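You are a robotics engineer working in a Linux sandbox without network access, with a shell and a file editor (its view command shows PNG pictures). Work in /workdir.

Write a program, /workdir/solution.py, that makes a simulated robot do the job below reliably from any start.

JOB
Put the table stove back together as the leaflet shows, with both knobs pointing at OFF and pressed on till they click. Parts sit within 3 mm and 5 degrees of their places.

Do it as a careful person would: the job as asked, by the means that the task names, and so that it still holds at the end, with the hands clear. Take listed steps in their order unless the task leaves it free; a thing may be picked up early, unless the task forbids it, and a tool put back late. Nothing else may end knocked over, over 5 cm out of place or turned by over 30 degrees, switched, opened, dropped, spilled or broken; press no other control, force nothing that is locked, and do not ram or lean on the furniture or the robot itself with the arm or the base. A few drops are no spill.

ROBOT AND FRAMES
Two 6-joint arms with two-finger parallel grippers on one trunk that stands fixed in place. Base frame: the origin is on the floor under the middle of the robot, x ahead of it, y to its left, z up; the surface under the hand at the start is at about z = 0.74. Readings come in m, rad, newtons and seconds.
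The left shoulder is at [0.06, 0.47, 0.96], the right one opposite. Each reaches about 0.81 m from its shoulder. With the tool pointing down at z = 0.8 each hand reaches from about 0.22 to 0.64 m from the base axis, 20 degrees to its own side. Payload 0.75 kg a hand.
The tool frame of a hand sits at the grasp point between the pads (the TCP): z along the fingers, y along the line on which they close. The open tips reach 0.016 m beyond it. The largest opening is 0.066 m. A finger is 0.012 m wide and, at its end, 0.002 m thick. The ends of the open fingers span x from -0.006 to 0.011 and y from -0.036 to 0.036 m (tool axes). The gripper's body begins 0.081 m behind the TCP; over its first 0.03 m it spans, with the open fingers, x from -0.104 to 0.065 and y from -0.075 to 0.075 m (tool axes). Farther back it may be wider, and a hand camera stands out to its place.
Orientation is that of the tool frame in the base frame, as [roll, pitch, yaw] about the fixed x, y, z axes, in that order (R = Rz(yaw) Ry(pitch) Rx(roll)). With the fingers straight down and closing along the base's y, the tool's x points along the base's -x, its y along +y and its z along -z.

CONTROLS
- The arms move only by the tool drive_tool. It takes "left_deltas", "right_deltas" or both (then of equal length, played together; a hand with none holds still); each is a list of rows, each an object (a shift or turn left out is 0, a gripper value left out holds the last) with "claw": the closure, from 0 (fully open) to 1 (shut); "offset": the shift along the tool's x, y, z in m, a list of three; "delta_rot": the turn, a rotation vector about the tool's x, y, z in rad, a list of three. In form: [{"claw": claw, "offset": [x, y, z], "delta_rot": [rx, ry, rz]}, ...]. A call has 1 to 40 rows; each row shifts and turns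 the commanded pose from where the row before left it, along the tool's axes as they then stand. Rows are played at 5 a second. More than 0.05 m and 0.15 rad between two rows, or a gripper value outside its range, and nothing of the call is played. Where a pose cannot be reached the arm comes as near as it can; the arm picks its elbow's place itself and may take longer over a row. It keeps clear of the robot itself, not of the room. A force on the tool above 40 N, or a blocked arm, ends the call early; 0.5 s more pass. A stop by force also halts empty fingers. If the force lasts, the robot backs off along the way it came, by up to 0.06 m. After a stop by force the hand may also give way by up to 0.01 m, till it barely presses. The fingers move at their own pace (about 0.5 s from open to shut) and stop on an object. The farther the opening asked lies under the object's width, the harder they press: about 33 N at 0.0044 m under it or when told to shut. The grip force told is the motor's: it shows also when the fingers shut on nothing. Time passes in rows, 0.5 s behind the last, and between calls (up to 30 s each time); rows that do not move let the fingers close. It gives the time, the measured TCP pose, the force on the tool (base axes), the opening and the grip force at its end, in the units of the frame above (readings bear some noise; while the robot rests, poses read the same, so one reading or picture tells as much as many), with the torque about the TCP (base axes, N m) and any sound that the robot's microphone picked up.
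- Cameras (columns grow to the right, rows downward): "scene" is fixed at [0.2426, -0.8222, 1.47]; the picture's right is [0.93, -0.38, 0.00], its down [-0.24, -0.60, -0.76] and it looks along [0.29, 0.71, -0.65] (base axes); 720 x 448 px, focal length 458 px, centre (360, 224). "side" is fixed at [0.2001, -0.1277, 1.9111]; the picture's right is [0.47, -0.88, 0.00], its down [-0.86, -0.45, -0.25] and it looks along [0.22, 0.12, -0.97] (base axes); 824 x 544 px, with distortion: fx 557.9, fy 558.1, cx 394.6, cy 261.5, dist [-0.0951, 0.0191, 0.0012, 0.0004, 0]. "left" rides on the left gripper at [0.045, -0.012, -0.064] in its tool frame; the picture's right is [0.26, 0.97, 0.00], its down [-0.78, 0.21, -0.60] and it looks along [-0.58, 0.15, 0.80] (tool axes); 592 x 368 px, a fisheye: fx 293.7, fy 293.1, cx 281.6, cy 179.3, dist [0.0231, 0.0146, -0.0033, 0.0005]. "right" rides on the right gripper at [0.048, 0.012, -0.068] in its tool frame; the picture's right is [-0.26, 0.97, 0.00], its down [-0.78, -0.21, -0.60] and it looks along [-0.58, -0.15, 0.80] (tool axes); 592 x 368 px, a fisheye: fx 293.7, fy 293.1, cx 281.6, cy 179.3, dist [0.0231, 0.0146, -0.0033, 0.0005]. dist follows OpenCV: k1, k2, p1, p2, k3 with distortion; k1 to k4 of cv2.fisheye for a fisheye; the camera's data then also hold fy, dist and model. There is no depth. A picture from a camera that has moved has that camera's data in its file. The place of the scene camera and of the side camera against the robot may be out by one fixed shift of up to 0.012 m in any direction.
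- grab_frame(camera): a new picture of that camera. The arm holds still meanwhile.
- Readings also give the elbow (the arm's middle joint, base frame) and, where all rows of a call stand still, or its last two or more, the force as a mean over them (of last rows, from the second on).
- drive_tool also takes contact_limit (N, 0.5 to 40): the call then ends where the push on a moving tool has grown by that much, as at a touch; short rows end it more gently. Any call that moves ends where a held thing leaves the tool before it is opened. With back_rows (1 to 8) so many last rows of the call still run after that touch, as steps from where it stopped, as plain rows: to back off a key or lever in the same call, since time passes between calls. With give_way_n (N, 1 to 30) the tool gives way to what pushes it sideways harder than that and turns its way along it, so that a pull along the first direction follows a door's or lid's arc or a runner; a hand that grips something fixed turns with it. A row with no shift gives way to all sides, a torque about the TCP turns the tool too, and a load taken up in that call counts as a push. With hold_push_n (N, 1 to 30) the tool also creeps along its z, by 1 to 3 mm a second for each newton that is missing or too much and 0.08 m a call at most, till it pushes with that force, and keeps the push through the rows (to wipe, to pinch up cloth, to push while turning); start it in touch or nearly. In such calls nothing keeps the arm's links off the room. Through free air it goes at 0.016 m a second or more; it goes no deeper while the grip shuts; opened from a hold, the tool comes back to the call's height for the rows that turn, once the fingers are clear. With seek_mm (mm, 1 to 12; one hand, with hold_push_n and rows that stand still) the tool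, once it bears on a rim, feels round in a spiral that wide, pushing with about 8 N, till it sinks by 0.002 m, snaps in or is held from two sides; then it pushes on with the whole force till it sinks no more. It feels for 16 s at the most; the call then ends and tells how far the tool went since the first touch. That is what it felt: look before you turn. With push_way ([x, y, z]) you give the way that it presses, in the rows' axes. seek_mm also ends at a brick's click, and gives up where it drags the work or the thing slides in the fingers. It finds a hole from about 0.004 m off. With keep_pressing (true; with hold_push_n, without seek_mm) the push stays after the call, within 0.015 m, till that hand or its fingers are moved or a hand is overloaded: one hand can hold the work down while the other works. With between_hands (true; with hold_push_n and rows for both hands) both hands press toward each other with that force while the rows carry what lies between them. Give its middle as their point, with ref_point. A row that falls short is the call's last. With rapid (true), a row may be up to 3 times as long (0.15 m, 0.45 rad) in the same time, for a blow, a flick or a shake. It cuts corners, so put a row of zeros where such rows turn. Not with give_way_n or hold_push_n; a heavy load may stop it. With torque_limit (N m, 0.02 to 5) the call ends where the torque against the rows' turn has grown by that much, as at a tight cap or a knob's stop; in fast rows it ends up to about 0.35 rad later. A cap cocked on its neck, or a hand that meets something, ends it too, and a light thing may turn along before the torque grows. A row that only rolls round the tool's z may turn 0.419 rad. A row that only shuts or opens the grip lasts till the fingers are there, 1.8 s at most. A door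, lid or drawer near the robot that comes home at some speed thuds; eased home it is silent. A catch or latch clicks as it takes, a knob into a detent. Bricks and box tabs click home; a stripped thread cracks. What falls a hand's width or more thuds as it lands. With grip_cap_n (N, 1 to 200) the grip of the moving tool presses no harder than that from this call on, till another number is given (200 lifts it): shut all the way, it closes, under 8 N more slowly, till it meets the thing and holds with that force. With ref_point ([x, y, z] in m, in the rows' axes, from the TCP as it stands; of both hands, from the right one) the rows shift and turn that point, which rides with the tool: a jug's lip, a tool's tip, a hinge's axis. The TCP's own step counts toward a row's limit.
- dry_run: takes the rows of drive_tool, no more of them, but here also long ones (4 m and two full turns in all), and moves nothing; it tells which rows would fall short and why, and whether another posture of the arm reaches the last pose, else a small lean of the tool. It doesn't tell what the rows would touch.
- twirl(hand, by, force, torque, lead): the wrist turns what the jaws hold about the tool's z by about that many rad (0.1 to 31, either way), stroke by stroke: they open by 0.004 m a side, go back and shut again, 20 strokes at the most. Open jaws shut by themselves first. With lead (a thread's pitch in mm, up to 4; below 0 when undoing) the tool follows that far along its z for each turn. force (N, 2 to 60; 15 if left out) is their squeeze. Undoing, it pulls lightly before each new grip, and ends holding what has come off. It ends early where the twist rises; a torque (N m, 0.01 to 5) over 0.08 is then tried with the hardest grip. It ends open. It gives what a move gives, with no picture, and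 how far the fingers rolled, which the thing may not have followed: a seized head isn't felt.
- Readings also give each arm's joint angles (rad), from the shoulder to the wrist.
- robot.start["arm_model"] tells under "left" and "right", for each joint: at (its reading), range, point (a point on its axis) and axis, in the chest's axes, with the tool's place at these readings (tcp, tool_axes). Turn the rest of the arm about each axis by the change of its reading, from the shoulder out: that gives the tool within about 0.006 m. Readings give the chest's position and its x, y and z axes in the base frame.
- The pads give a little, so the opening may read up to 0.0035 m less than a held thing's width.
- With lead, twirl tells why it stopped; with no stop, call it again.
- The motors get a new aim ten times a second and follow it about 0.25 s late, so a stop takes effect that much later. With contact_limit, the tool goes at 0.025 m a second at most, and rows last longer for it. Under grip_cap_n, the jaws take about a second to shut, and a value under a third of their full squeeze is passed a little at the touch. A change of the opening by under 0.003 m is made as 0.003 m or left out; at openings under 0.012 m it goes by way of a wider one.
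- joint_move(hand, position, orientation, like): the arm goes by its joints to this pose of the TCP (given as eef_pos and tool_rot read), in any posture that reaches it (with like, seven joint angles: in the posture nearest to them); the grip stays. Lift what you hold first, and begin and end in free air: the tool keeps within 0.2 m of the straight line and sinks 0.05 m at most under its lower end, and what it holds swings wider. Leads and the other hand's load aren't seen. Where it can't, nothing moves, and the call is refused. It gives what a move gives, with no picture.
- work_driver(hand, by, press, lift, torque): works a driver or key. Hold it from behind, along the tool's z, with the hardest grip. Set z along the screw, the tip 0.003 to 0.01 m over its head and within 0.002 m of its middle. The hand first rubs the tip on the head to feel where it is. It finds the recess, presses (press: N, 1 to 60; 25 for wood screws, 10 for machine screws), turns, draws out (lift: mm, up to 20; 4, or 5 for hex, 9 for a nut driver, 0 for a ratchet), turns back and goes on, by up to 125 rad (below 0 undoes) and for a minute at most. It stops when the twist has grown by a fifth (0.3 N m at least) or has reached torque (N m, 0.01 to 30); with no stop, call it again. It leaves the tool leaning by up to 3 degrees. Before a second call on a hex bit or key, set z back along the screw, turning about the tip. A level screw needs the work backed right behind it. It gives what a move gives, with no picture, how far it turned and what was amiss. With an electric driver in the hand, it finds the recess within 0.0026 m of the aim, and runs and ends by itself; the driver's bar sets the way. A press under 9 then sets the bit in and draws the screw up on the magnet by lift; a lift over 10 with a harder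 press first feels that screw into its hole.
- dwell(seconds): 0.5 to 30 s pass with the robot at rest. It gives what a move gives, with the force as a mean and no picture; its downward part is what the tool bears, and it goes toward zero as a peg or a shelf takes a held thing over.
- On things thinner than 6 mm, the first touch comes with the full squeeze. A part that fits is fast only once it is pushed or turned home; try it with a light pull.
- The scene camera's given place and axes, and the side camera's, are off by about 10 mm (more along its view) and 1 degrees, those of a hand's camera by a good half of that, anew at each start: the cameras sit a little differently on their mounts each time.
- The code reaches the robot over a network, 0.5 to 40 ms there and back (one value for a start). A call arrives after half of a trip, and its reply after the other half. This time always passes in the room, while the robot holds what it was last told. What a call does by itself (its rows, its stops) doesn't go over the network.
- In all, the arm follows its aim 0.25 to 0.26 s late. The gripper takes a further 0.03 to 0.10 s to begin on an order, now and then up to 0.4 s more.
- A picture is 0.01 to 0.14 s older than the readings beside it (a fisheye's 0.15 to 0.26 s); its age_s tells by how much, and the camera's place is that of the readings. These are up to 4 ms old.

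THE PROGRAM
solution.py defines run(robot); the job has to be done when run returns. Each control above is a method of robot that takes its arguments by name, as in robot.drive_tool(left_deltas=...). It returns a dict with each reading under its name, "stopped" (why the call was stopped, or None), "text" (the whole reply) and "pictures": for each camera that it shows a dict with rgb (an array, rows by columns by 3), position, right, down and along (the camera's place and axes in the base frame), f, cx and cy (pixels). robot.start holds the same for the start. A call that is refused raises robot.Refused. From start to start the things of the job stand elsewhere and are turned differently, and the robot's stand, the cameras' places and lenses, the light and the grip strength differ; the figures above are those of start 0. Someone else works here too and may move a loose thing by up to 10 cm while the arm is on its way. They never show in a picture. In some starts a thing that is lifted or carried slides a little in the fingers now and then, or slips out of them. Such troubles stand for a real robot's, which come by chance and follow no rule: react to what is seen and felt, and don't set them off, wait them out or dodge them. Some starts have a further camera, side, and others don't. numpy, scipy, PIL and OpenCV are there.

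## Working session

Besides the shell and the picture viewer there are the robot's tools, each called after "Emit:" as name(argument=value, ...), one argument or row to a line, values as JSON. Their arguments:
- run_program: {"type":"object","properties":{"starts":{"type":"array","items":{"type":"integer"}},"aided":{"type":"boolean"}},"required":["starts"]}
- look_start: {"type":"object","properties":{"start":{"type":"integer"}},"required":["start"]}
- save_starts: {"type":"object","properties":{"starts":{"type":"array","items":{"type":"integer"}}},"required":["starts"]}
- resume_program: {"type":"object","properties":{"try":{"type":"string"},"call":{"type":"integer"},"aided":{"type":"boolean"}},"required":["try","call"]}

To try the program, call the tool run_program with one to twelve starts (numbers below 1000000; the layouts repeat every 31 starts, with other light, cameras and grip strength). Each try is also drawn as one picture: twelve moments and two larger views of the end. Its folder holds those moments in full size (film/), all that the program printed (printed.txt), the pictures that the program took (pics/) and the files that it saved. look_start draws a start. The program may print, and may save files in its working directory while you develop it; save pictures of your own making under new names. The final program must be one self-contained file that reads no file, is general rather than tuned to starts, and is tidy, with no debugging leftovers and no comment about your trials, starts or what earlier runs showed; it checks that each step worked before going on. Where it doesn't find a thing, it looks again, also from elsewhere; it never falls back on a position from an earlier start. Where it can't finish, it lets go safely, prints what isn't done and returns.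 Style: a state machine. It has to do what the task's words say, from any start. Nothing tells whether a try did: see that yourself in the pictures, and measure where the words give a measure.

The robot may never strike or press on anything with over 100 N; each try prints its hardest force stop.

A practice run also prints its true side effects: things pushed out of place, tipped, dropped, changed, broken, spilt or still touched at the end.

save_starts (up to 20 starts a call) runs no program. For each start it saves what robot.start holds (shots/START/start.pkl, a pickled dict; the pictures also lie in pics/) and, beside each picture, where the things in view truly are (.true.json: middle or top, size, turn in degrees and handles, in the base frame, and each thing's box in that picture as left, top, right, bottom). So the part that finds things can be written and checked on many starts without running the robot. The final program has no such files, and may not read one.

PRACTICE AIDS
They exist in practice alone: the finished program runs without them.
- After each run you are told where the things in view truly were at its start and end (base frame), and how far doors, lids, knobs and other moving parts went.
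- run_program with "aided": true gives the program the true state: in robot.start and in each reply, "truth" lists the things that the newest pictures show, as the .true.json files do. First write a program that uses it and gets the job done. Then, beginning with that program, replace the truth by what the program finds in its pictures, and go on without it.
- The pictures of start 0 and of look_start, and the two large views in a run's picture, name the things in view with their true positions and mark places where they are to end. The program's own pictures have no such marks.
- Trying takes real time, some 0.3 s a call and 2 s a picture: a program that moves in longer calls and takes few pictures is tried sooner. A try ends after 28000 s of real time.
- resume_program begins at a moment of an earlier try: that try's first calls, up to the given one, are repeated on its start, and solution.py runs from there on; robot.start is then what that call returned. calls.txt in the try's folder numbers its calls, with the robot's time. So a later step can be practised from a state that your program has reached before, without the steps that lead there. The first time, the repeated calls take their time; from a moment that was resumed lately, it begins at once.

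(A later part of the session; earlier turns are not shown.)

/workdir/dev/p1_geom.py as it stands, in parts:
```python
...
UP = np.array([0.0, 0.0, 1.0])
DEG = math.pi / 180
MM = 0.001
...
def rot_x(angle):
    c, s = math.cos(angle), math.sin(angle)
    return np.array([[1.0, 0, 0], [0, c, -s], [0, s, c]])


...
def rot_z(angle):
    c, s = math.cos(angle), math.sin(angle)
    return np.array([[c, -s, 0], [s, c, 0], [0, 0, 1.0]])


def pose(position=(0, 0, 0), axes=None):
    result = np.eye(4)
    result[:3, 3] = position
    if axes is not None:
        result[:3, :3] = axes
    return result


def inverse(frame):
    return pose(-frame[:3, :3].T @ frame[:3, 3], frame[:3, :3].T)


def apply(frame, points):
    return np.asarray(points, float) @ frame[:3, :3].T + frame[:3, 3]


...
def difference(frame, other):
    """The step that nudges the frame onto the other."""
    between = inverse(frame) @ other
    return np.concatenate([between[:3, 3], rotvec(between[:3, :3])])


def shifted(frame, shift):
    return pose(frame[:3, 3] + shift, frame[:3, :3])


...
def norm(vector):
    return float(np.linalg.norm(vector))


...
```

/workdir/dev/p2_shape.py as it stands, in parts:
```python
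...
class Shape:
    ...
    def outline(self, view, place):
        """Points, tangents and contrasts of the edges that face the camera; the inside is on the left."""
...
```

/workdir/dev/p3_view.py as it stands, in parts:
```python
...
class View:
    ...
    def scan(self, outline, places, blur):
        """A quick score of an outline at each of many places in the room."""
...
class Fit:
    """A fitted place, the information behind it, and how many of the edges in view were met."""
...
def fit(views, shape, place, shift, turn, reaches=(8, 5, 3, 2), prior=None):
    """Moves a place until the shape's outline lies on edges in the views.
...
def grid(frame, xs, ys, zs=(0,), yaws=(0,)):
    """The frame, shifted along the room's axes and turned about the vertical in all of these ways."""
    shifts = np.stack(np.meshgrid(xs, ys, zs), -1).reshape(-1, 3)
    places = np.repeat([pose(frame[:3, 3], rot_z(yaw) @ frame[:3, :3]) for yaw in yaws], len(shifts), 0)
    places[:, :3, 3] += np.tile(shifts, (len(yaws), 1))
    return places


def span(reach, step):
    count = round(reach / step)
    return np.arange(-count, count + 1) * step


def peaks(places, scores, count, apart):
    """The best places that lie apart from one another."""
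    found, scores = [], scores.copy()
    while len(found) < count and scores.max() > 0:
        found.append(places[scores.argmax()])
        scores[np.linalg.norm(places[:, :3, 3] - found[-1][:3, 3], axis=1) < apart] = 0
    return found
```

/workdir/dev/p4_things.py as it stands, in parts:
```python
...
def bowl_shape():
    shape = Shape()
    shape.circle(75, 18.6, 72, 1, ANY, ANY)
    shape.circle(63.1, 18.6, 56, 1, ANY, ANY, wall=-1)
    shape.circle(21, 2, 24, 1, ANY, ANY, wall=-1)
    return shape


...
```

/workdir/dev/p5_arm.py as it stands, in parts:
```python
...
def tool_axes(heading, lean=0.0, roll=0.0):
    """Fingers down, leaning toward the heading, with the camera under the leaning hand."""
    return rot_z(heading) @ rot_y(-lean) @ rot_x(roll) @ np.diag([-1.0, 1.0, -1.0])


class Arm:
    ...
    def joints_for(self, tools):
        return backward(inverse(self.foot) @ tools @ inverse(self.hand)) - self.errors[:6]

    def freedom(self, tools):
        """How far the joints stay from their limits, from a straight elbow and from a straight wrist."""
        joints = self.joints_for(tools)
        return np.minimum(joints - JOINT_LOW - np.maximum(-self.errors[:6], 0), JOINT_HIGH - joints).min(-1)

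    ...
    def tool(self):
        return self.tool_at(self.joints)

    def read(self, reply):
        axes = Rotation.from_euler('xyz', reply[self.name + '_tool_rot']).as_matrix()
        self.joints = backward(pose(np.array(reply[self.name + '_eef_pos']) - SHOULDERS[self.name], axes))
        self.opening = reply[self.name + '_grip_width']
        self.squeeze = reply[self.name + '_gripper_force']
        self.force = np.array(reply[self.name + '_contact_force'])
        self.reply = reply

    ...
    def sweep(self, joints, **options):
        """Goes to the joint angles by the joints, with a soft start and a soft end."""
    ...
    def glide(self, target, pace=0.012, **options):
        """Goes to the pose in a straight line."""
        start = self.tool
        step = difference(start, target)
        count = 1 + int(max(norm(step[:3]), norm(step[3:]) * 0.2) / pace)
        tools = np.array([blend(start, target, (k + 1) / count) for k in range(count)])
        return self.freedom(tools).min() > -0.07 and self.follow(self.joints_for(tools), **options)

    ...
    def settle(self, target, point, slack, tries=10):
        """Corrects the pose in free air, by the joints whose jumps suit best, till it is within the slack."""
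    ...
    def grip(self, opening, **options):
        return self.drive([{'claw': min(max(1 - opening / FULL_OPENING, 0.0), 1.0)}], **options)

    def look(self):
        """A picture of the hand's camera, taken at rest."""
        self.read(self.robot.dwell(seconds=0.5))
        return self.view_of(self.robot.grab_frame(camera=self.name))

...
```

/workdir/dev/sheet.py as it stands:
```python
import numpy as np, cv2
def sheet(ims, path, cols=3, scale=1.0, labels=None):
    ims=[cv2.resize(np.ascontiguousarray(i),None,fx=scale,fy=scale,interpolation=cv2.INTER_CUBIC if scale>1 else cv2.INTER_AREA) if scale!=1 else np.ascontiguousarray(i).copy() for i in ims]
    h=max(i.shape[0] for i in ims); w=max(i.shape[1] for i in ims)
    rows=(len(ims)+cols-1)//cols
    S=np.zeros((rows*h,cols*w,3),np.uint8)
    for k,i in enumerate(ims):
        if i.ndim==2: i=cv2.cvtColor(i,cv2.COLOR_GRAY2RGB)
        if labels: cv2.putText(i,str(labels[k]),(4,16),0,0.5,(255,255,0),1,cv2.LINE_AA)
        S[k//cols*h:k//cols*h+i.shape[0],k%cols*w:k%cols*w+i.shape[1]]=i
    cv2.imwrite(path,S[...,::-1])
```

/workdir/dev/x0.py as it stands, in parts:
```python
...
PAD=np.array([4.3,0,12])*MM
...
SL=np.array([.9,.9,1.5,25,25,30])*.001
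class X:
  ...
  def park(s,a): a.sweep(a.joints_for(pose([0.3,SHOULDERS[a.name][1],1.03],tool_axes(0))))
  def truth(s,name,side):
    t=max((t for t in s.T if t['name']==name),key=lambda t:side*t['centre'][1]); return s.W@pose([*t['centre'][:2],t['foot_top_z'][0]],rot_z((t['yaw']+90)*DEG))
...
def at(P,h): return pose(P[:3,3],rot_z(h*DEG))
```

```bash
cd /workdir; cat runs/013_start1/printed.txt runs/014_start21/printed.txt runs/015_start0/printed.txt
cat > dev/ex9.py <<'E'
def quiet(x,v,shape,P,reach,turn,zr=.004):
    G=grid(P,span(reach,.0015),span(reach,.0015),span(zr,.002)); st=peaks(G,v.scan(shape.outline(v,P),G,2),3,.003)
    return max((fit([v],shape,p,.008,np.array(turn),(10,8,6,4,3,2,2),P) for p in st),key=lambda f:f.met,default=Fit(P))
def run(robot):
  x=X(robot); L,R=x.arms; sh=bowl_shape()
  try:
   for a,g,trials in ((L,1,[(-4,0,200),(-4,0,15),(-4,0,8),(-12,0,200),(-12,0,15),(-12,0,8)]),(R,-1,[(-4,15,200),(-4,15,15),(-4,30,15),(-2,0,20),(-8,0,20),(-17,0,20)])):
    P=home=x.truth('drip bowl',g)
    for roll,lean,cap in trials:
        axes=tool_axes(0,lean*DEG,roll*DEG); tipl=np.array([.0046+(-.0049 if lean else 0),.033,.016])
        G=pose(np.array([0,-.0165,0])-axes@tipl,axes)
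        P=at(P,0); T=P@G; back=pose([0,0,-.05]); a.grip(.066,grip_cap_n=200)
        if norm(a.tool[:3,3]-T[:3,3])>.12: a.sweep(a.joints_for(shifted(T@back,.08*UP)))
        a.glide(T@back); f=quiet(x,a.look(),sh,P,.03,(.02,.02,.01)); P=at(f.place,0); T=P@G
        if f.quality<.6: print('lost',f.quality); break
        a.glide(shifted(T,.008*UP),.006); a.settle(shifted(T,.008*UP),PAD,SL*1.3,4)
        tip=lambda P:apply(inverse(P)@a.tool,[.0046,a.opening/2,.016])*1e3
        o=f'{a.name[0]} roll{roll} lean{lean} cap{cap}: '
        for z in (4,1,-2):
            a.glide(shifted(T,z*MM*UP),.002); o+=f'{tip(P)[2]:.1f}/F{a.force[2]:.0f} '
        v=x.look(a,o+'down')
        a.grip(0,grip_cap_n=cap); a.read(robot.dwell(seconds=.5)); o+=f' w {a.opening*1e3:.1f}/{a.squeeze:.0f} z{tip(P)[2]:.1f} up'; v=x.look(a,o); f=fit([v],sh,P,.004,np.array([.03,.03,.01]),(10,8,6,4,3,2,2)); Gm=inverse(f.place)@a.tool; U=a.tool
        for h in (.006,.014,.07):
            a.glide(shifted(U,h*UP),.002 if h<.02 else .008); o+=f' {a.opening*1e3:.1f}'
            if a.opening<.002: break
        if a.opening>.002:
            for d in (.04,-.04): a.glide(shifted(a.tool,[0,d,d]),.03)
            v=x.look(a,o); E=a.tool@inverse(Gm); c=apply(E,[0,-.068,.0186])
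            f=max((quiet(x,v,sh,pose(c,rot_x(t*DEG))@pose(-c)@E,.003,(.2,.1,.01)) for t in (5,-5,-15,-25)),key=lambda f:f.met); d=difference(E,f.place)
            o+=f' {a.opening*1e3:.1f} q{f.quality:.2f} tilt {d[3]/DEG:.1f} {d[4]/DEG:.1f} z{tip(f.place)[2]:.1f}'
            a.glide(shifted(at(home,0)@Gm,.02*UP)); a.glide(shifted(at(home,0)@Gm,.002*UP),.005); P=home
            a.grip(.066,grip_cap_n=200); a.glide(a.tool@back)
        else: a.grip(.066,grip_cap_n=200); a.glide(shifted(a.tool,.03*UP))
        print(o)
    a.glide(shifted(a.tool,.08*UP)); x.park(a)
  finally: pickle.dump(x.log,open('log.pkl','wb'))
E
dev/mk.sh p1_geom.py p2_shape.py p3_view.py p4_things.py p5_arm.py p6_room.py x0.py ex9.py
```

```text
   pre q0.98/102 [-1.1  0.5 -0.4  7.2 -5.3 -0.3]
0 miss [ 0.   0.4 -0.7  0.6  0.3  5.1] [-1.2  0.6  3.1]
     0.016 0.016 0.0 [-0.4  0.2 -0.2] [-2.1  1.2  4.2]
     0.011 0.0128 8.2 [-0.5  0.5 -0.6] [0.3 2.2 5.1]
     0.006 0.0099 18.3 [-0.5  1.7 -1.3] [-0.6  1.4  4.7]
    shut 0.0099 18.1
    up 0.0 23.0
   pre q0.96/99 [-2.8 12.1  0.2  6.7 -5.2 -0.3]
1 miss [-0.3 -0.3 -0.4 -0.1  0.3 -5.9] [ 1.  -1.1  3. ]
     0.016 0.0147 29.0 [-0.9 -0.8 -0.6] [-1.6  0.6  6.6]
     0.011 0.015 17.8 [-1.  -0.7 -0.6] [-2.5 -1.6  7.9]
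     0.006 0.0144 29.5 [-1.4 -0.6 -0.8] [ 1.9 -1.5  9.8]
    shut 0.0144 29.4
    up 0.0096 29.0
   pre q0.98/97 [ -0.    6.7  -0.3  -0.8 -17.6  -0.7]
2 miss [-0.6 -0.7 -0.5 -1.1  5.3  1.2] [1.2 2.2 4.1]
     0.016 0.0214 16.6 [-0.3 -0.2 -0.8] [0.9 1.2 7.2]
     0.011 0.0115 0.6 [-0.5  0.3 -1.4] [1.7 1.3 5.5]
     0.006 0.0074 1.5 [ 0.2  0.8 -1.1] [-2.8  0.2  4. ]
    shut 0.0 21.6
    up 0.0 21.3
   pre q0.94/101 [  0.2 -23.1  -0.4   7.3  -2.   -0.2]
3 miss [-0.5  0.1 -1.7  7.1  2.9  2.4] [ 0.9 -1.5  3.8]
     0.016 0.016 0.0 [ 1.3 -1.9 -0.4] [-2.9  1.1  2.4]
     0.011 0.0112 0.3 [ 1.1 -2.2 -0.4] [-1.8  0.   1.9]
     0.006 0.0099 17.5 [ 1.  -2.6 -0.4] [-1.7  0.7  1.9]
    shut 0.0096 29.2
    up 0.0093 28.4
   pre q0.87/102 [ 0.5  1.6 -0.   5.5 -3.6 -0.1]
4 miss [-1.1  1.9 -4.2 -3.  12.1  5.6] [-0.5 -0.7  7.1]
     0.06 0.0598 0.1 [-1.3  2.9 -4. ] [-1.7  1.3  2.9]
     0.055 0.055 0.1 [-1.7  2.7 -4.1] [-0.8  1.5  1.5]
     0.05 0.0499 0.0 [-1.2  2.3 -4.2] [-2.8  0.3  2.5]
    shut 0.0122 29.4
    up 0.0096 28.4
time: 239.9
left_eef_pos: [0.3331, 0.3251, 0.818]
left_tool_rot: [2.819, 0.047, 2.85]
left_contact_force: [-0.9, 0.9, -5.7]
left_moment: [-0.08, -0.13, 0.01]
left_grip_width: 0.0659
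left_gripper_force: 0.0
left_joint angles: [0.689, 0.234, 0.0, 2.213, -0.433, 0.831, 0.723]
left_elbow: [0.158, 0.389, 1.2378]
right_eef_pos: [0.3006, -0.4788, 1.03]
right_tool_rot: [-3.082, 0.015, -3.072]
right_contact_force: [1.3, -0.2, -0.1]
right_moment: [-0.01, -0.04, 0.02]
right_grip_width: 0.0659
right_gripper_force: 0.0
right_joint angles: [0.012, -0.4, 0.0, 2.072, -0.059, 1.452, -0.051]
right_elbow: [-0.0018, -0.4709, 1.2601]
left joints allow a turn about the tool's z of: [3.665, -2.269]
chest position: [-0.0001, -0.0002, 0.96]
chest axes: [[1.0, 0.0, 0.0], [0.0, 1.0, 0.0], [0.0, 0.0, 1.0]]
stops so far: 1, the hardest at 42 N
l r0 z16.5 m-0.6 w 9.7 0.0
l r0 z14.5 m0.4 w 9.7 9.7 9.7 q0.91 tilt 0.1 -0.1 rim [ 0.2 -4.   0.5]
l r0 z12.5 m0.9 w 15.9 9.7 9.7 q0.66 tilt -2.2 -1.0 rim [ 0.7 -1.5 -6.2]
l r10 z16.5 m-0.6 w 9.6 9.5 9.5 q0.91 tilt 0.5 -0.0 rim [-0.2 -0.7 -0.7]
l r10 z14.5 m0.4 w 12.3 0.0
l r10 z12.5 m0.1 w 12.6 0.0
l r20 z16.5 m-0.1 w 9.4 0.0
l r20 z14.5 m-0.3 w 11.4 7.8 7.5 q0.81 tilt -26.0 0.2 rim [-0.4  1.2  0.8]
l r20 z12.5 m-0.2 w 12.3 6.8 6.5 q0.79 tilt -27.7 -0.3 rim [-1.  -0.7  1.9]
l r30 z16.5 m-20.3 w 0.0 0.0
l r30 z14.5 m-13.3 w 0.0 0.0
l r30 z12.5 m-12.0 w 0.0 0.0
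r r0 z16.5 m0.4 w 0.0 0.0
r r0 z14.5 m0.2 w 9.6 0.0
r r0 z12.5 m0.2 w 15.3 0.0
r r10 z16.5 m-0.1 w 9.4 0.0
r r10 z14.5 m-0.5 w 12.0 9.5 9.5 q0.72 tilt -2.8 -0.0 rim [ 0.7  1.7 -2.1]
r r10 z12.5 m-0.7 w 13.7 8.5 0.0 q0.27 tilt 3.1 3.3 rim [  9.8  -1.7 -11.5]
r r20 z16.5 m-0.5 w 9.4 0.0
r r20 z14.5 m0.0 w 10.9 0.0
r r20 z12.5 m-0.3 w 12.0 7.8 7.5 q0.80 tilt -26.6 -0.4 rim [ 0.  -0.   1.2]
r r30 z16.5 m0.1 w 9.7 6.1 6.0 q0.74 tilt -26.8 -1.4 rim [ 0.6  0.5 -0.1]
r r30 z14.5 m0.4 w 9.9 6.1 6.1 q0.84 tilt -27.1 -0.2 rim [ 3.3  2.9 -4.1]
r r30 z12.5 m0.6 w 10.1 6.2 6.4 q0.82 tilt -25.7 -0.4 rim [ 3.5  0.5 -1.1]
l z17.5 read17.3 seen r61.2 z22.1 q0.25 w 10.6/2 9.9/17 z17.3 up 9.9 0.0
l z16.5 read15.7 seen r58.4 z15.7 q0.77 w 13.5/4 12.9/14 z15.8 up 9.9 9.9 0.0
l z16 read17.5 seen r61.4 z17.4 q0.67 w 10.2/12 9.9/19 z17.5 up 9.9 0.0
l z15.5 read14.9 seen r57.6 z15.0 q0.73 w 13.9/4 13.9/12 z14.9 up 10.2 10.2 0.0
l z15 read13.7 seen r56.5 z13.3 q0.72 w 15.2/4 14.9/12 z13.7 up 0.0
l z14.5 read13.7 seen r57.1 z14.2 q0.79 w 14.9/4 14.5/13 z13.7 up 0.0
l z14 read15.1 seen r57.6 z15.1 q0.72 w 13.9/4 9.9/18 z17.0 up 9.9 0.0
l z13.5 read12.4 seen r55.4 z12.6 q0.73 w 16.2/4 15.8/12 z12.4 up 10.2 10.2 0.0
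l z12.5 read13.3 seen r56.1 z13.3 q0.75 w 15.5/4 14.5/12 z14.0 up 10.2 10.2 0.0
l z11 read10.4 seen r54.1 z10.4 q0.70 w 17.8/3 17.5/12 z10.4 up 10.2 10.2 0.0
r z17.5 read17.1 seen r62.0 z17.9 q0.87 w 9.9/14 9.6/33 z16.9 up 9.6 9.6 9.6 9.6 q0.52 tilt -3.7 0.1 z15.0
r z16.5 read15.7 seen r58.6 z16.0 q0.84 w 13.5/2 9.6/33 z15.6 up 0.0
r z16 read16.6 seen r58.9 z16.7 q0.86 w 12.9/2 9.6/33 z17.2 up 9.6 9.6 9.6 9.6 q0.48 tilt -3.3 -1.2 z21.2
r z15.5 read15.5 seen r58.0 z15.8 q0.81 w 13.9/3 12.9/33 z15.5 up 9.6 9.6 9.6 9.6 q0.56 tilt -2.7 0.2 z15.5
r z15 read14.6 seen r57.5 z15.1 q0.81 w 14.2/4 13.2/33 z14.6 up 9.6 9.6 0.0
r z14.5 read15.0 seen r57.4 z14.9 q0.85 w 14.2/3 12.5/33 z15.9 up 9.6 9.6 9.6 9.6 q0.59 tilt -4.4 -0.1 z15.3
r z14 read15.6 seen r57.8 z15.7 q0.83 w 13.9/4 9.6/33 z16.5 up 9.6 9.6 9.6 9.6 q0.56 tilt -2.7 0.0 z15.6
r z13.5 read13.1 seen r56.3 z13.2 q0.81 w 15.5/4 14.2/33 z13.2 up 9.6 9.6 0.0
r z12.5 read13.2 seen r56.0 z13.1 q0.79 w 15.5/5 14.5/33 z13.1 up 9.6 9.6 9.6 9.6 q0.82 tilt -0.4 -0.4 z17.9
r z11 read12.6 seen r55.4 z12.6 q0.83 w 15.8/4 14.2/33 z13.2 up 9.6 9.6 9.6 9.6 q0.56 tilt -2.6 0.4 z15.3
```

Emit:
run_program(
  starts=[0],
  aided=true,
)

```text
start 0: the program ran to its end; ended at 298 s after 212 calls; force stops 1, the hardest at 40 N; side effects: none; picture: runs/017_start0/film.png
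truly, at the start (base frame, m): table stove middle [0.51, 0.0, 0.782], turned -90.0 degrees; drip bowl middle [0.347, 0.428, 0.757], turned 95.0 degrees; pan support middle [0.583, 0.419, 0.767], turned 115.0 degrees; small burner middle [0.328, 0.196, 0.768], turned -175.0 degrees; small burner cap middle [0.281, 0.108, 0.755], turned -98.0 degrees; drip bowl middle [0.37, -0.421, 0.757], turned 103.0 degrees; pan support middle [0.645, -0.341, 0.767], turned -179.0 degrees; large burner middle [0.308, -0.199, 0.768], turned -23.0 degrees; large burner cap middle [0.315, -0.09, 0.755], turned -90.0 degrees; stove knob middle [0.315, 0.031, 0.762], turned -125.0 degrees; stove knob middle [0.315, -0.031, 0.762], turned -55.0 degrees; narrow white board middle [0.315, 0.0, 0.744], turned -90.0 degrees; long grey board middle [0.488, -0.358, 0.744], turned -90.0 degrees
truly, at the end (base frame, m): table stove middle [0.51, 0.0, 0.782], turned -90.0 degrees; drip bowl middle [0.327, 0.488, 0.757], turned 116.0 degrees; pan support middle [0.584, 0.418, 0.767], turned 116.0 degrees; small burner middle [0.328, 0.196, 0.768], turned -175.0 degrees; small burner cap middle [0.281, 0.108, 0.755], turned -98.0 degrees; drip bowl middle [0.375, -0.391, 0.757], turned 135.0 degrees; pan support middle [0.652, -0.341, 0.767], turned -178.0 degrees; large burner middle [0.308, -0.199, 0.768], turned -23.0 degrees; large burner cap middle [0.315, -0.09, 0.755], turned -90.0 degrees; stove knob middle [0.315, 0.031, 0.762], turned -125.0 degrees; stove knob middle [0.315, -0.031, 0.762], turned -55.0 degrees; long white board middle [0.463, 0.401, 0.744], turned -96.0 degrees; white cake box right front ear middle [0.361, 0.649, 0.741], turned to -0.0 degrees (shut 90.0, open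 0.0); long grey board middle [0.495, -0.36, 0.744], turned -89.0 degrees; white cake box right side middle [0.468, 0.649, 0.741], turned to -0.0 degrees (shut 90.0, open 0.0); folded orange t-shirt middle [0.605, -0.575, 0.771], turned -89.0 degrees
truly, parts that move: white cake box right front ear turns from 90 (shut) to 0 (open) degrees: -0 at the start, -0 to -0 on the way, -0 at the end; white cake box right side turns from 90 (shut) to 0 (open) degrees: -0 at the start, -0 to -0 on the way, -0 at the end; white cake box inner wall turns from 90 (shut) to 0 (open) degrees: -0 at the start, -0 to -0 on the way, -0 at the end; white cake box right back ear turns from 90 (shut) to 0 (open) degrees: 0 at the start, 0 to 0 on the way, 0 at the end
l roll-4 lean0 cap200: 4.3/F3 1.3/F3 -0.1/F12  w 53.5/33 z0.1 up 51.2 9.6 9.6 0.0 q0.39 tilt -12.6 6.4 z18.8
lost 0.22105263157894736
r roll-4 lean15 cap200: 2.9/F5 1.6/F4 1.1/F17  w 50.8/34 z1.6 up 49.8 13.2 9.6 9.6 q0.24 tilt -26.0 -0.3 z19.0
r roll-4 lean15 cap15: 1.9/F4 1.6/F7 1.3/F21  w 52.1/13 z1.8 up 50.5 17.8 0.0
r roll-4 lean30 cap15: 5.0/F27 5.9/F6 4.9/F35  w 26.7/12 z5.8 up 23.4 15.2 0.0
r roll-2 lean0 cap20: 5.4/F4 1.2/F3 -0.2/F10  w 50.5/18 z-0.1 up 49.8 9.9 0.0
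r roll-8 lean0 cap20: 5.9/F3 0.1/F4 0.1/F10  w 52.1/17 z0.1 up 22.4 20.5 10.6 10.2 q0.39 tilt -33.5 4.2 z9.2
r roll-17 lean0 cap20: 3.5/F3 1.3/F3 0.2/F9  w 53.8/17 z0.6 up 0.7
```

```bash
cd /workdir
cat > dev/ex9.py <<'E'
def quiet(x,v,shape,P,reach,turn,zr=.004):
    G=grid(P,span(reach,.0015),span(reach,.0015),span(zr,.002)); st=peaks(G,v.scan(shape.outline(v,P),G,2),3,.003)
    return max((fit([v],shape,p,.008,np.array(turn),(10,8,6,4,3,2,2),P) for p in st),key=lambda f:f.met,default=Fit(P))
def inhand(x,a,v,sh,Gm):
    E=a.tool@inverse(Gm); c=np.array([0,-.068,.0186]); best=[]
    for t in range(5,-85,-5):
        C=E@pose(c,rot_x(t*DEG))@pose(-c)
        G=np.array([C@pose(c+[0,dy,dz],rot_z(w*DEG))@pose(-c) for dy in span(.006,.002) for dz in span(.006,.002) for w in span(6,2)])
        s=v.scan(sh.outline(v,C),G,2); best.append((s.max(),G[s.argmax()]))
    best.sort(key=lambda b:-b[0])
    return max((fit([v],sh,p,.004,.08,(8,6,4,3,2,2)) for _,p in best[:4]),key=lambda f:f.met)
def run(robot):
  x=X(robot); L,R=x.arms; sh=bowl_shape()
  try:
   for a,g,trials in ((L,1,[(30,12.5),(35,12.5),(40,13.5),(45,14.5),(25,11),(35,15)]),(R,-1,[(30,11),(35,14),(40,13),(45,16),(25,13),(30,15)])):
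    P=home=x.truth('drip bowl',g); head=0 if g>0 else 180
    for roll,zi in trials:
        axes=tool_axes(0,0,roll*DEG); ri=54+(zi-10.4)*.85
        G=pose(np.array([0,-ri*MM,zi*MM])-axes@np.array([.0046,.0055,.016]),axes)
        if g<0: G=pose(axes=rot_z(0))@G@pose(axes=rot_z(math.pi))@pose([-.0092,0,0])
        P=at(P,head); T=P@G; back=pose([0,0,-.04]); a.grip(.02)
        if a.freedom(np.array([T,T@back])).min()<0: print('unreachable'); continue
        if norm(a.tool[:3,3]-T[:3,3])>.12: a.sweep(a.joints_for(shifted(T@back,.08*UP)))
        a.glide(T@back); f=quiet(x,a.look(),sh,P,.03,(.02,.02,.01)); P=at(f.place,head); T=P@G
        if f.quality<.6: print('lost',f.quality); break
        a.glide(T@pose([0,0,-.02])); a.settle(T@pose([0,0,-.02]),PAD,SL*1.3,4); a.glide(T,.004); a.settle(T,PAD,SL*1.5,3)
        tip=lambda P:apply(inverse(P)@a.tool,[.0046,g*a.opening/2,.016])*1e3
        o=f'{a.name[0]} roll{roll} z{zi}: F{a.force[2]:.0f}'
        a.grip(0); a.read(robot.dwell(seconds=.5)); o+=f' w {a.opening*1e3:.1f}/{a.squeeze:.0f} z{tip(P)[2]:.1f} up'; Gm=inverse(P)@a.tool; U=a.tool
        c=apply(P,[0,.075,0])
        for t in (10,20,30):
            tt=pose(c,P[:3,:3]@rot_x(-t*DEG)@P[:3,:3].T)@pose(-c)@U
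            a.glide(pose(tt[:3,3],U[:3,:3]),.008); o+=f' {a.opening*1e3:.1f}'
        a.glide(shifted(a.tool,.07*UP),.008); o+=f' {a.opening*1e3:.1f}'
        if a.opening>.001:
            for d in (.04,-.04): a.glide(shifted(a.tool,[0,d,d]),.03)
            v=x.look(a,o); f=inhand(x,a,v,sh,Gm); x.log[-1]['place']=f.place; d=difference(a.tool@inverse(Gm),f.place)
            o+=f' {a.opening*1e3:.1f} q{f.quality:.2f}/{f.met} tilt {d[3:]/DEG} tip{tip(f.place)}'
            U=at(home,head)@Gm; c=apply(at(home,head),[0,.075,0])
            for t,up in ((35,.03),(30,0),(20,0),(10,0),(2,0)):
                tt=pose(c,P[:3,:3]@rot_x(-t*DEG)@P[:3,:3].T)@pose(-c)@U
                a.glide(pose(tt[:3,3]+up*UP,U[:3,:3]),.008)
            o+=f' down {a.opening*1e3:.1f}'
            P=home; a.grip(.02); a.glide(a.tool@back)
        else: a.grip(.02)
        print(o)
    a.glide(shifted(a.tool,.08*UP)); x.park(a)
  finally: pickle.dump(x.log,open('log.pkl','wb'))
E
dev/mk.sh p1_geom.py p2_shape.py p3_view.py p4_things.py p5_arm.py p6_room.py x0.py ex9.py
```

```text
(no output)
```

Emit:
run_program(
  starts=[21],
  aided=true,
)

```text
start 21: the program ran to its end; ended at 439 s after 300 calls; force stops 20, the hardest at 53 N; side effects: none; picture: runs/018_start21/film.png
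truly, at the start (base frame, m): table stove middle [0.56, 0.0, 0.782], turned -90.0 degrees; drip bowl middle [0.459, 0.364, 0.757], turned -85.0 degrees; pan support middle [0.678, 0.435, 0.765], turned 129.0 degrees; small burner middle [0.335, 0.236, 0.76], turned 128.0 degrees; small burner cap middle [0.363, 0.096, 0.755], turned -89.0 degrees; drip bowl middle [0.41, -0.365, 0.757], turned -90.0 degrees; pan support middle [0.598, -0.365, 0.767], turned -45.0 degrees; large burner middle [0.33, -0.176, 0.768], turned 2.0 degrees; large burner cap middle [0.366, -0.084, 0.755], turned -89.0 degrees; stove knob middle [0.364, 0.037, 0.762], turned -124.0 degrees; stove knob middle [0.365, -0.025, 0.762], turned -54.0 degrees; narrow white board middle [0.365, 0.006, 0.744], turned -89.0 degrees; long grey board middle [0.51, -0.365, 0.744], turned -90.0 degrees; long white board middle [0.527, 0.373, 0.744], turned -87.0 degrees
truly, at the end (base frame, m): table stove middle [0.56, 0.0, 0.782], turned -90.0 degrees; drip bowl middle [0.46, 0.362, 0.757], turned -76.0 degrees; pan support middle [0.678, 0.435, 0.765], turned 129.0 degrees; small burner middle [0.335, 0.236, 0.76], turned 128.0 degrees; small burner cap middle [0.363, 0.096, 0.755], turned -89.0 degrees; drip bowl middle [0.401, -0.403, 0.757], turned -105.0 degrees; pan support middle [0.598, -0.365, 0.767], turned -45.0 degrees; large burner middle [0.33, -0.176, 0.768], turned 2.0 degrees; large burner cap middle [0.366, -0.084, 0.755], turned -89.0 degrees; stove knob middle [0.364, 0.037, 0.762], turned -124.0 degrees; stove knob middle [0.365, -0.025, 0.762], turned -54.0 degrees; white cake box right front ear middle [0.411, 0.649, 0.741], turned to -0.0 degrees (shut 90.0, open 0.0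); long grey board middle [0.51, -0.365, 0.744], turned -90.0 degrees; long white board middle [0.527, 0.373, 0.744], turned -87.0 degrees; white cake box right side middle [0.518, 0.649, 0.741], turned to -0.0 degrees (shut 90.0, open 0.0); white cake box inner wall middle [0.358, 0.76, 0.741], turned to -0.0 degrees (shut 90.0, open 0.0)
truly, parts that move: white cake box right side turns from 90 (shut) to 0 (open) degrees: -0 at the start, -0 to -0 on the way, -0 at the end; white cake box right front ear turns from 90 (shut) to 0 (open) degrees: -0 at the start, -0 to -0 on the way, -0 at the end; white cake box inner wall turns from 90 (shut) to 0 (open) degrees: -0 at the start, -0 to -0 on the way, -0 at the end; white cake box right back ear turns from 90 (shut) to 0 (open) degrees: 0 at the start, 0 to 0 on the way, 0 at the end
l roll30 z12.5: F1 w 0.0/26 z18.9 up 0.0 0.0 0.0 0.0
l roll35 z12.5: F2 w 0.0/26 z27.9 up 0.0 0.0 0.0 0.0
l roll40 z13.5: F2 w 0.0/23 z35.6 up 0.0 0.0 0.0 0.0
l roll45 z14.5: F2 w 0.0/24 z45.9 up 0.0 0.0 0.0 0.0
l roll25 z11: F13 w 12.0/33 z13.1 up 9.0 6.1 5.7 5.7 5.7 q0.85/51 tilt [-30.5   0.7   6.1] tip[  1.7 -56.8  15. ] down 10.3
l roll35 z15: F2 w 0.0/26 z29.2 up 0.0 0.0 0.0 0.0
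r roll30 z11: F4 w 11.3/33 z11.2 up 7.7 6.1 6.0 6.0 6.0 q0.62/55 tilt [-21.5  -0.4   4.1] tip[ -2.7 -54.3  12.4] down 7.8
r roll35 z14: F4 w 0.0/26 z33.7 up 0.0 0.0 0.0 0.0
r roll40 z13: F2 w 0.0/26 z36.9 up 0.0 0.0 0.0 0.0
r roll45 z16: F2 w 0.0/26 z43.4 up 0.0 0.0 0.0 0.0
r roll25 z13: F5 w 12.7/33 z13.5 up 9.4 7.2 6.4 6.4 6.4 q0.62/54 tilt [-30.4  -0.   -2.1] tip[ -2.  -56.8  15.4] down 11.7
r roll30 z15: F32 w 9.5/33 z15.3 up 9.0 6.5 4.6 1.3 1.2 q0.74/49 tilt [-54.5   4.    4.9] tip[ -0.8 -57.4  25.1] down 0.0
```

View /workdir/runs/018_start21/film.png

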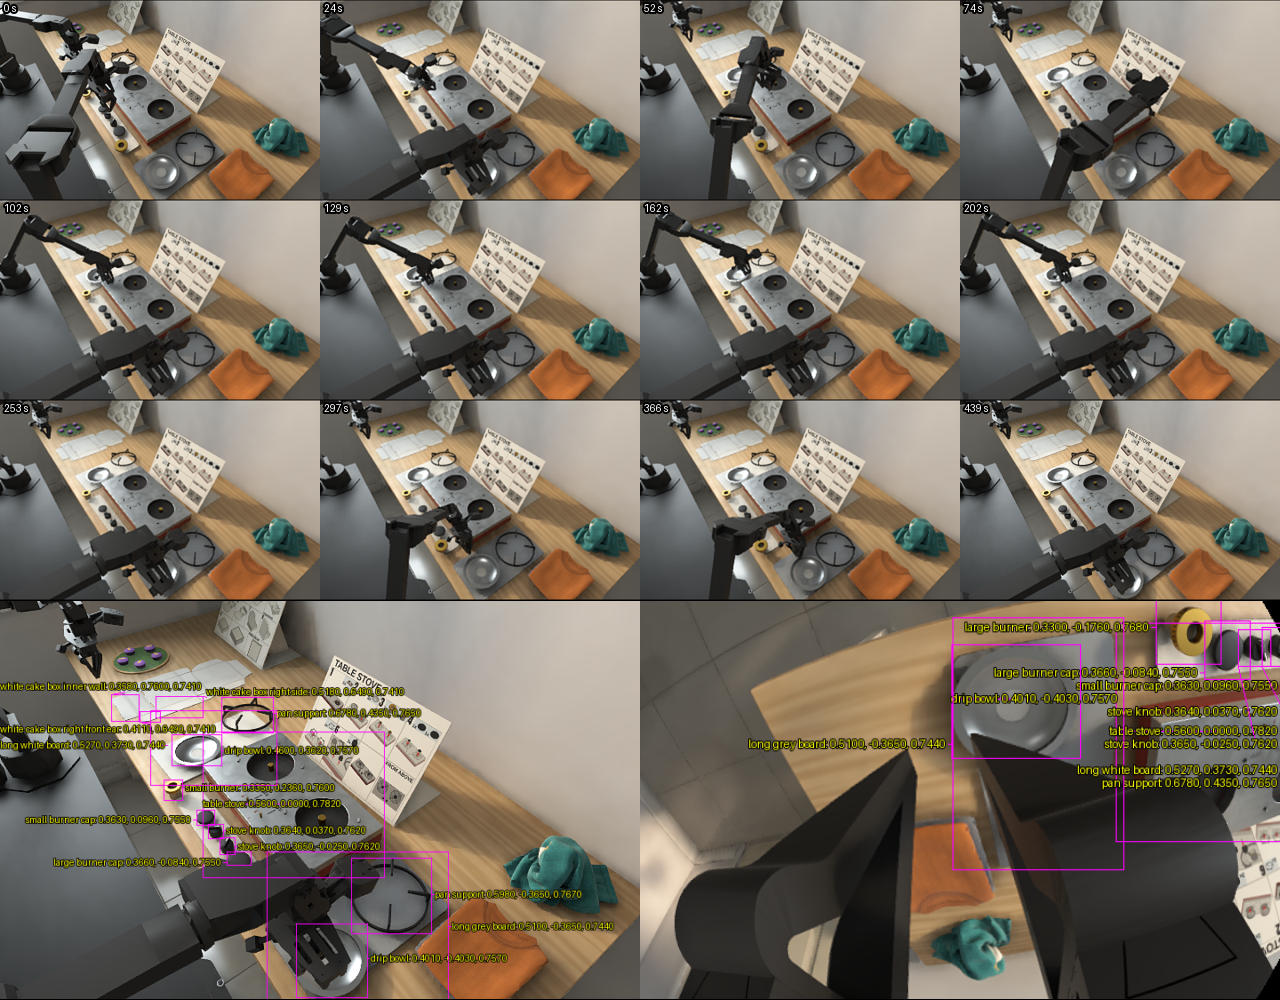

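```bash
cd /workdir
cd dev; python - <<'E'
import pickle
from sheet import sheet
d=pickle.load(open('../runs/011_start2/survey.pkl','rb'))
ims=[p['rgb'] for n in ('left','right') for p,o in d['raw'][n][5:]]
sheet(ims,'/tmp/a.png',cols=3,scale=0.85)
E
```

```text
(no output)
```

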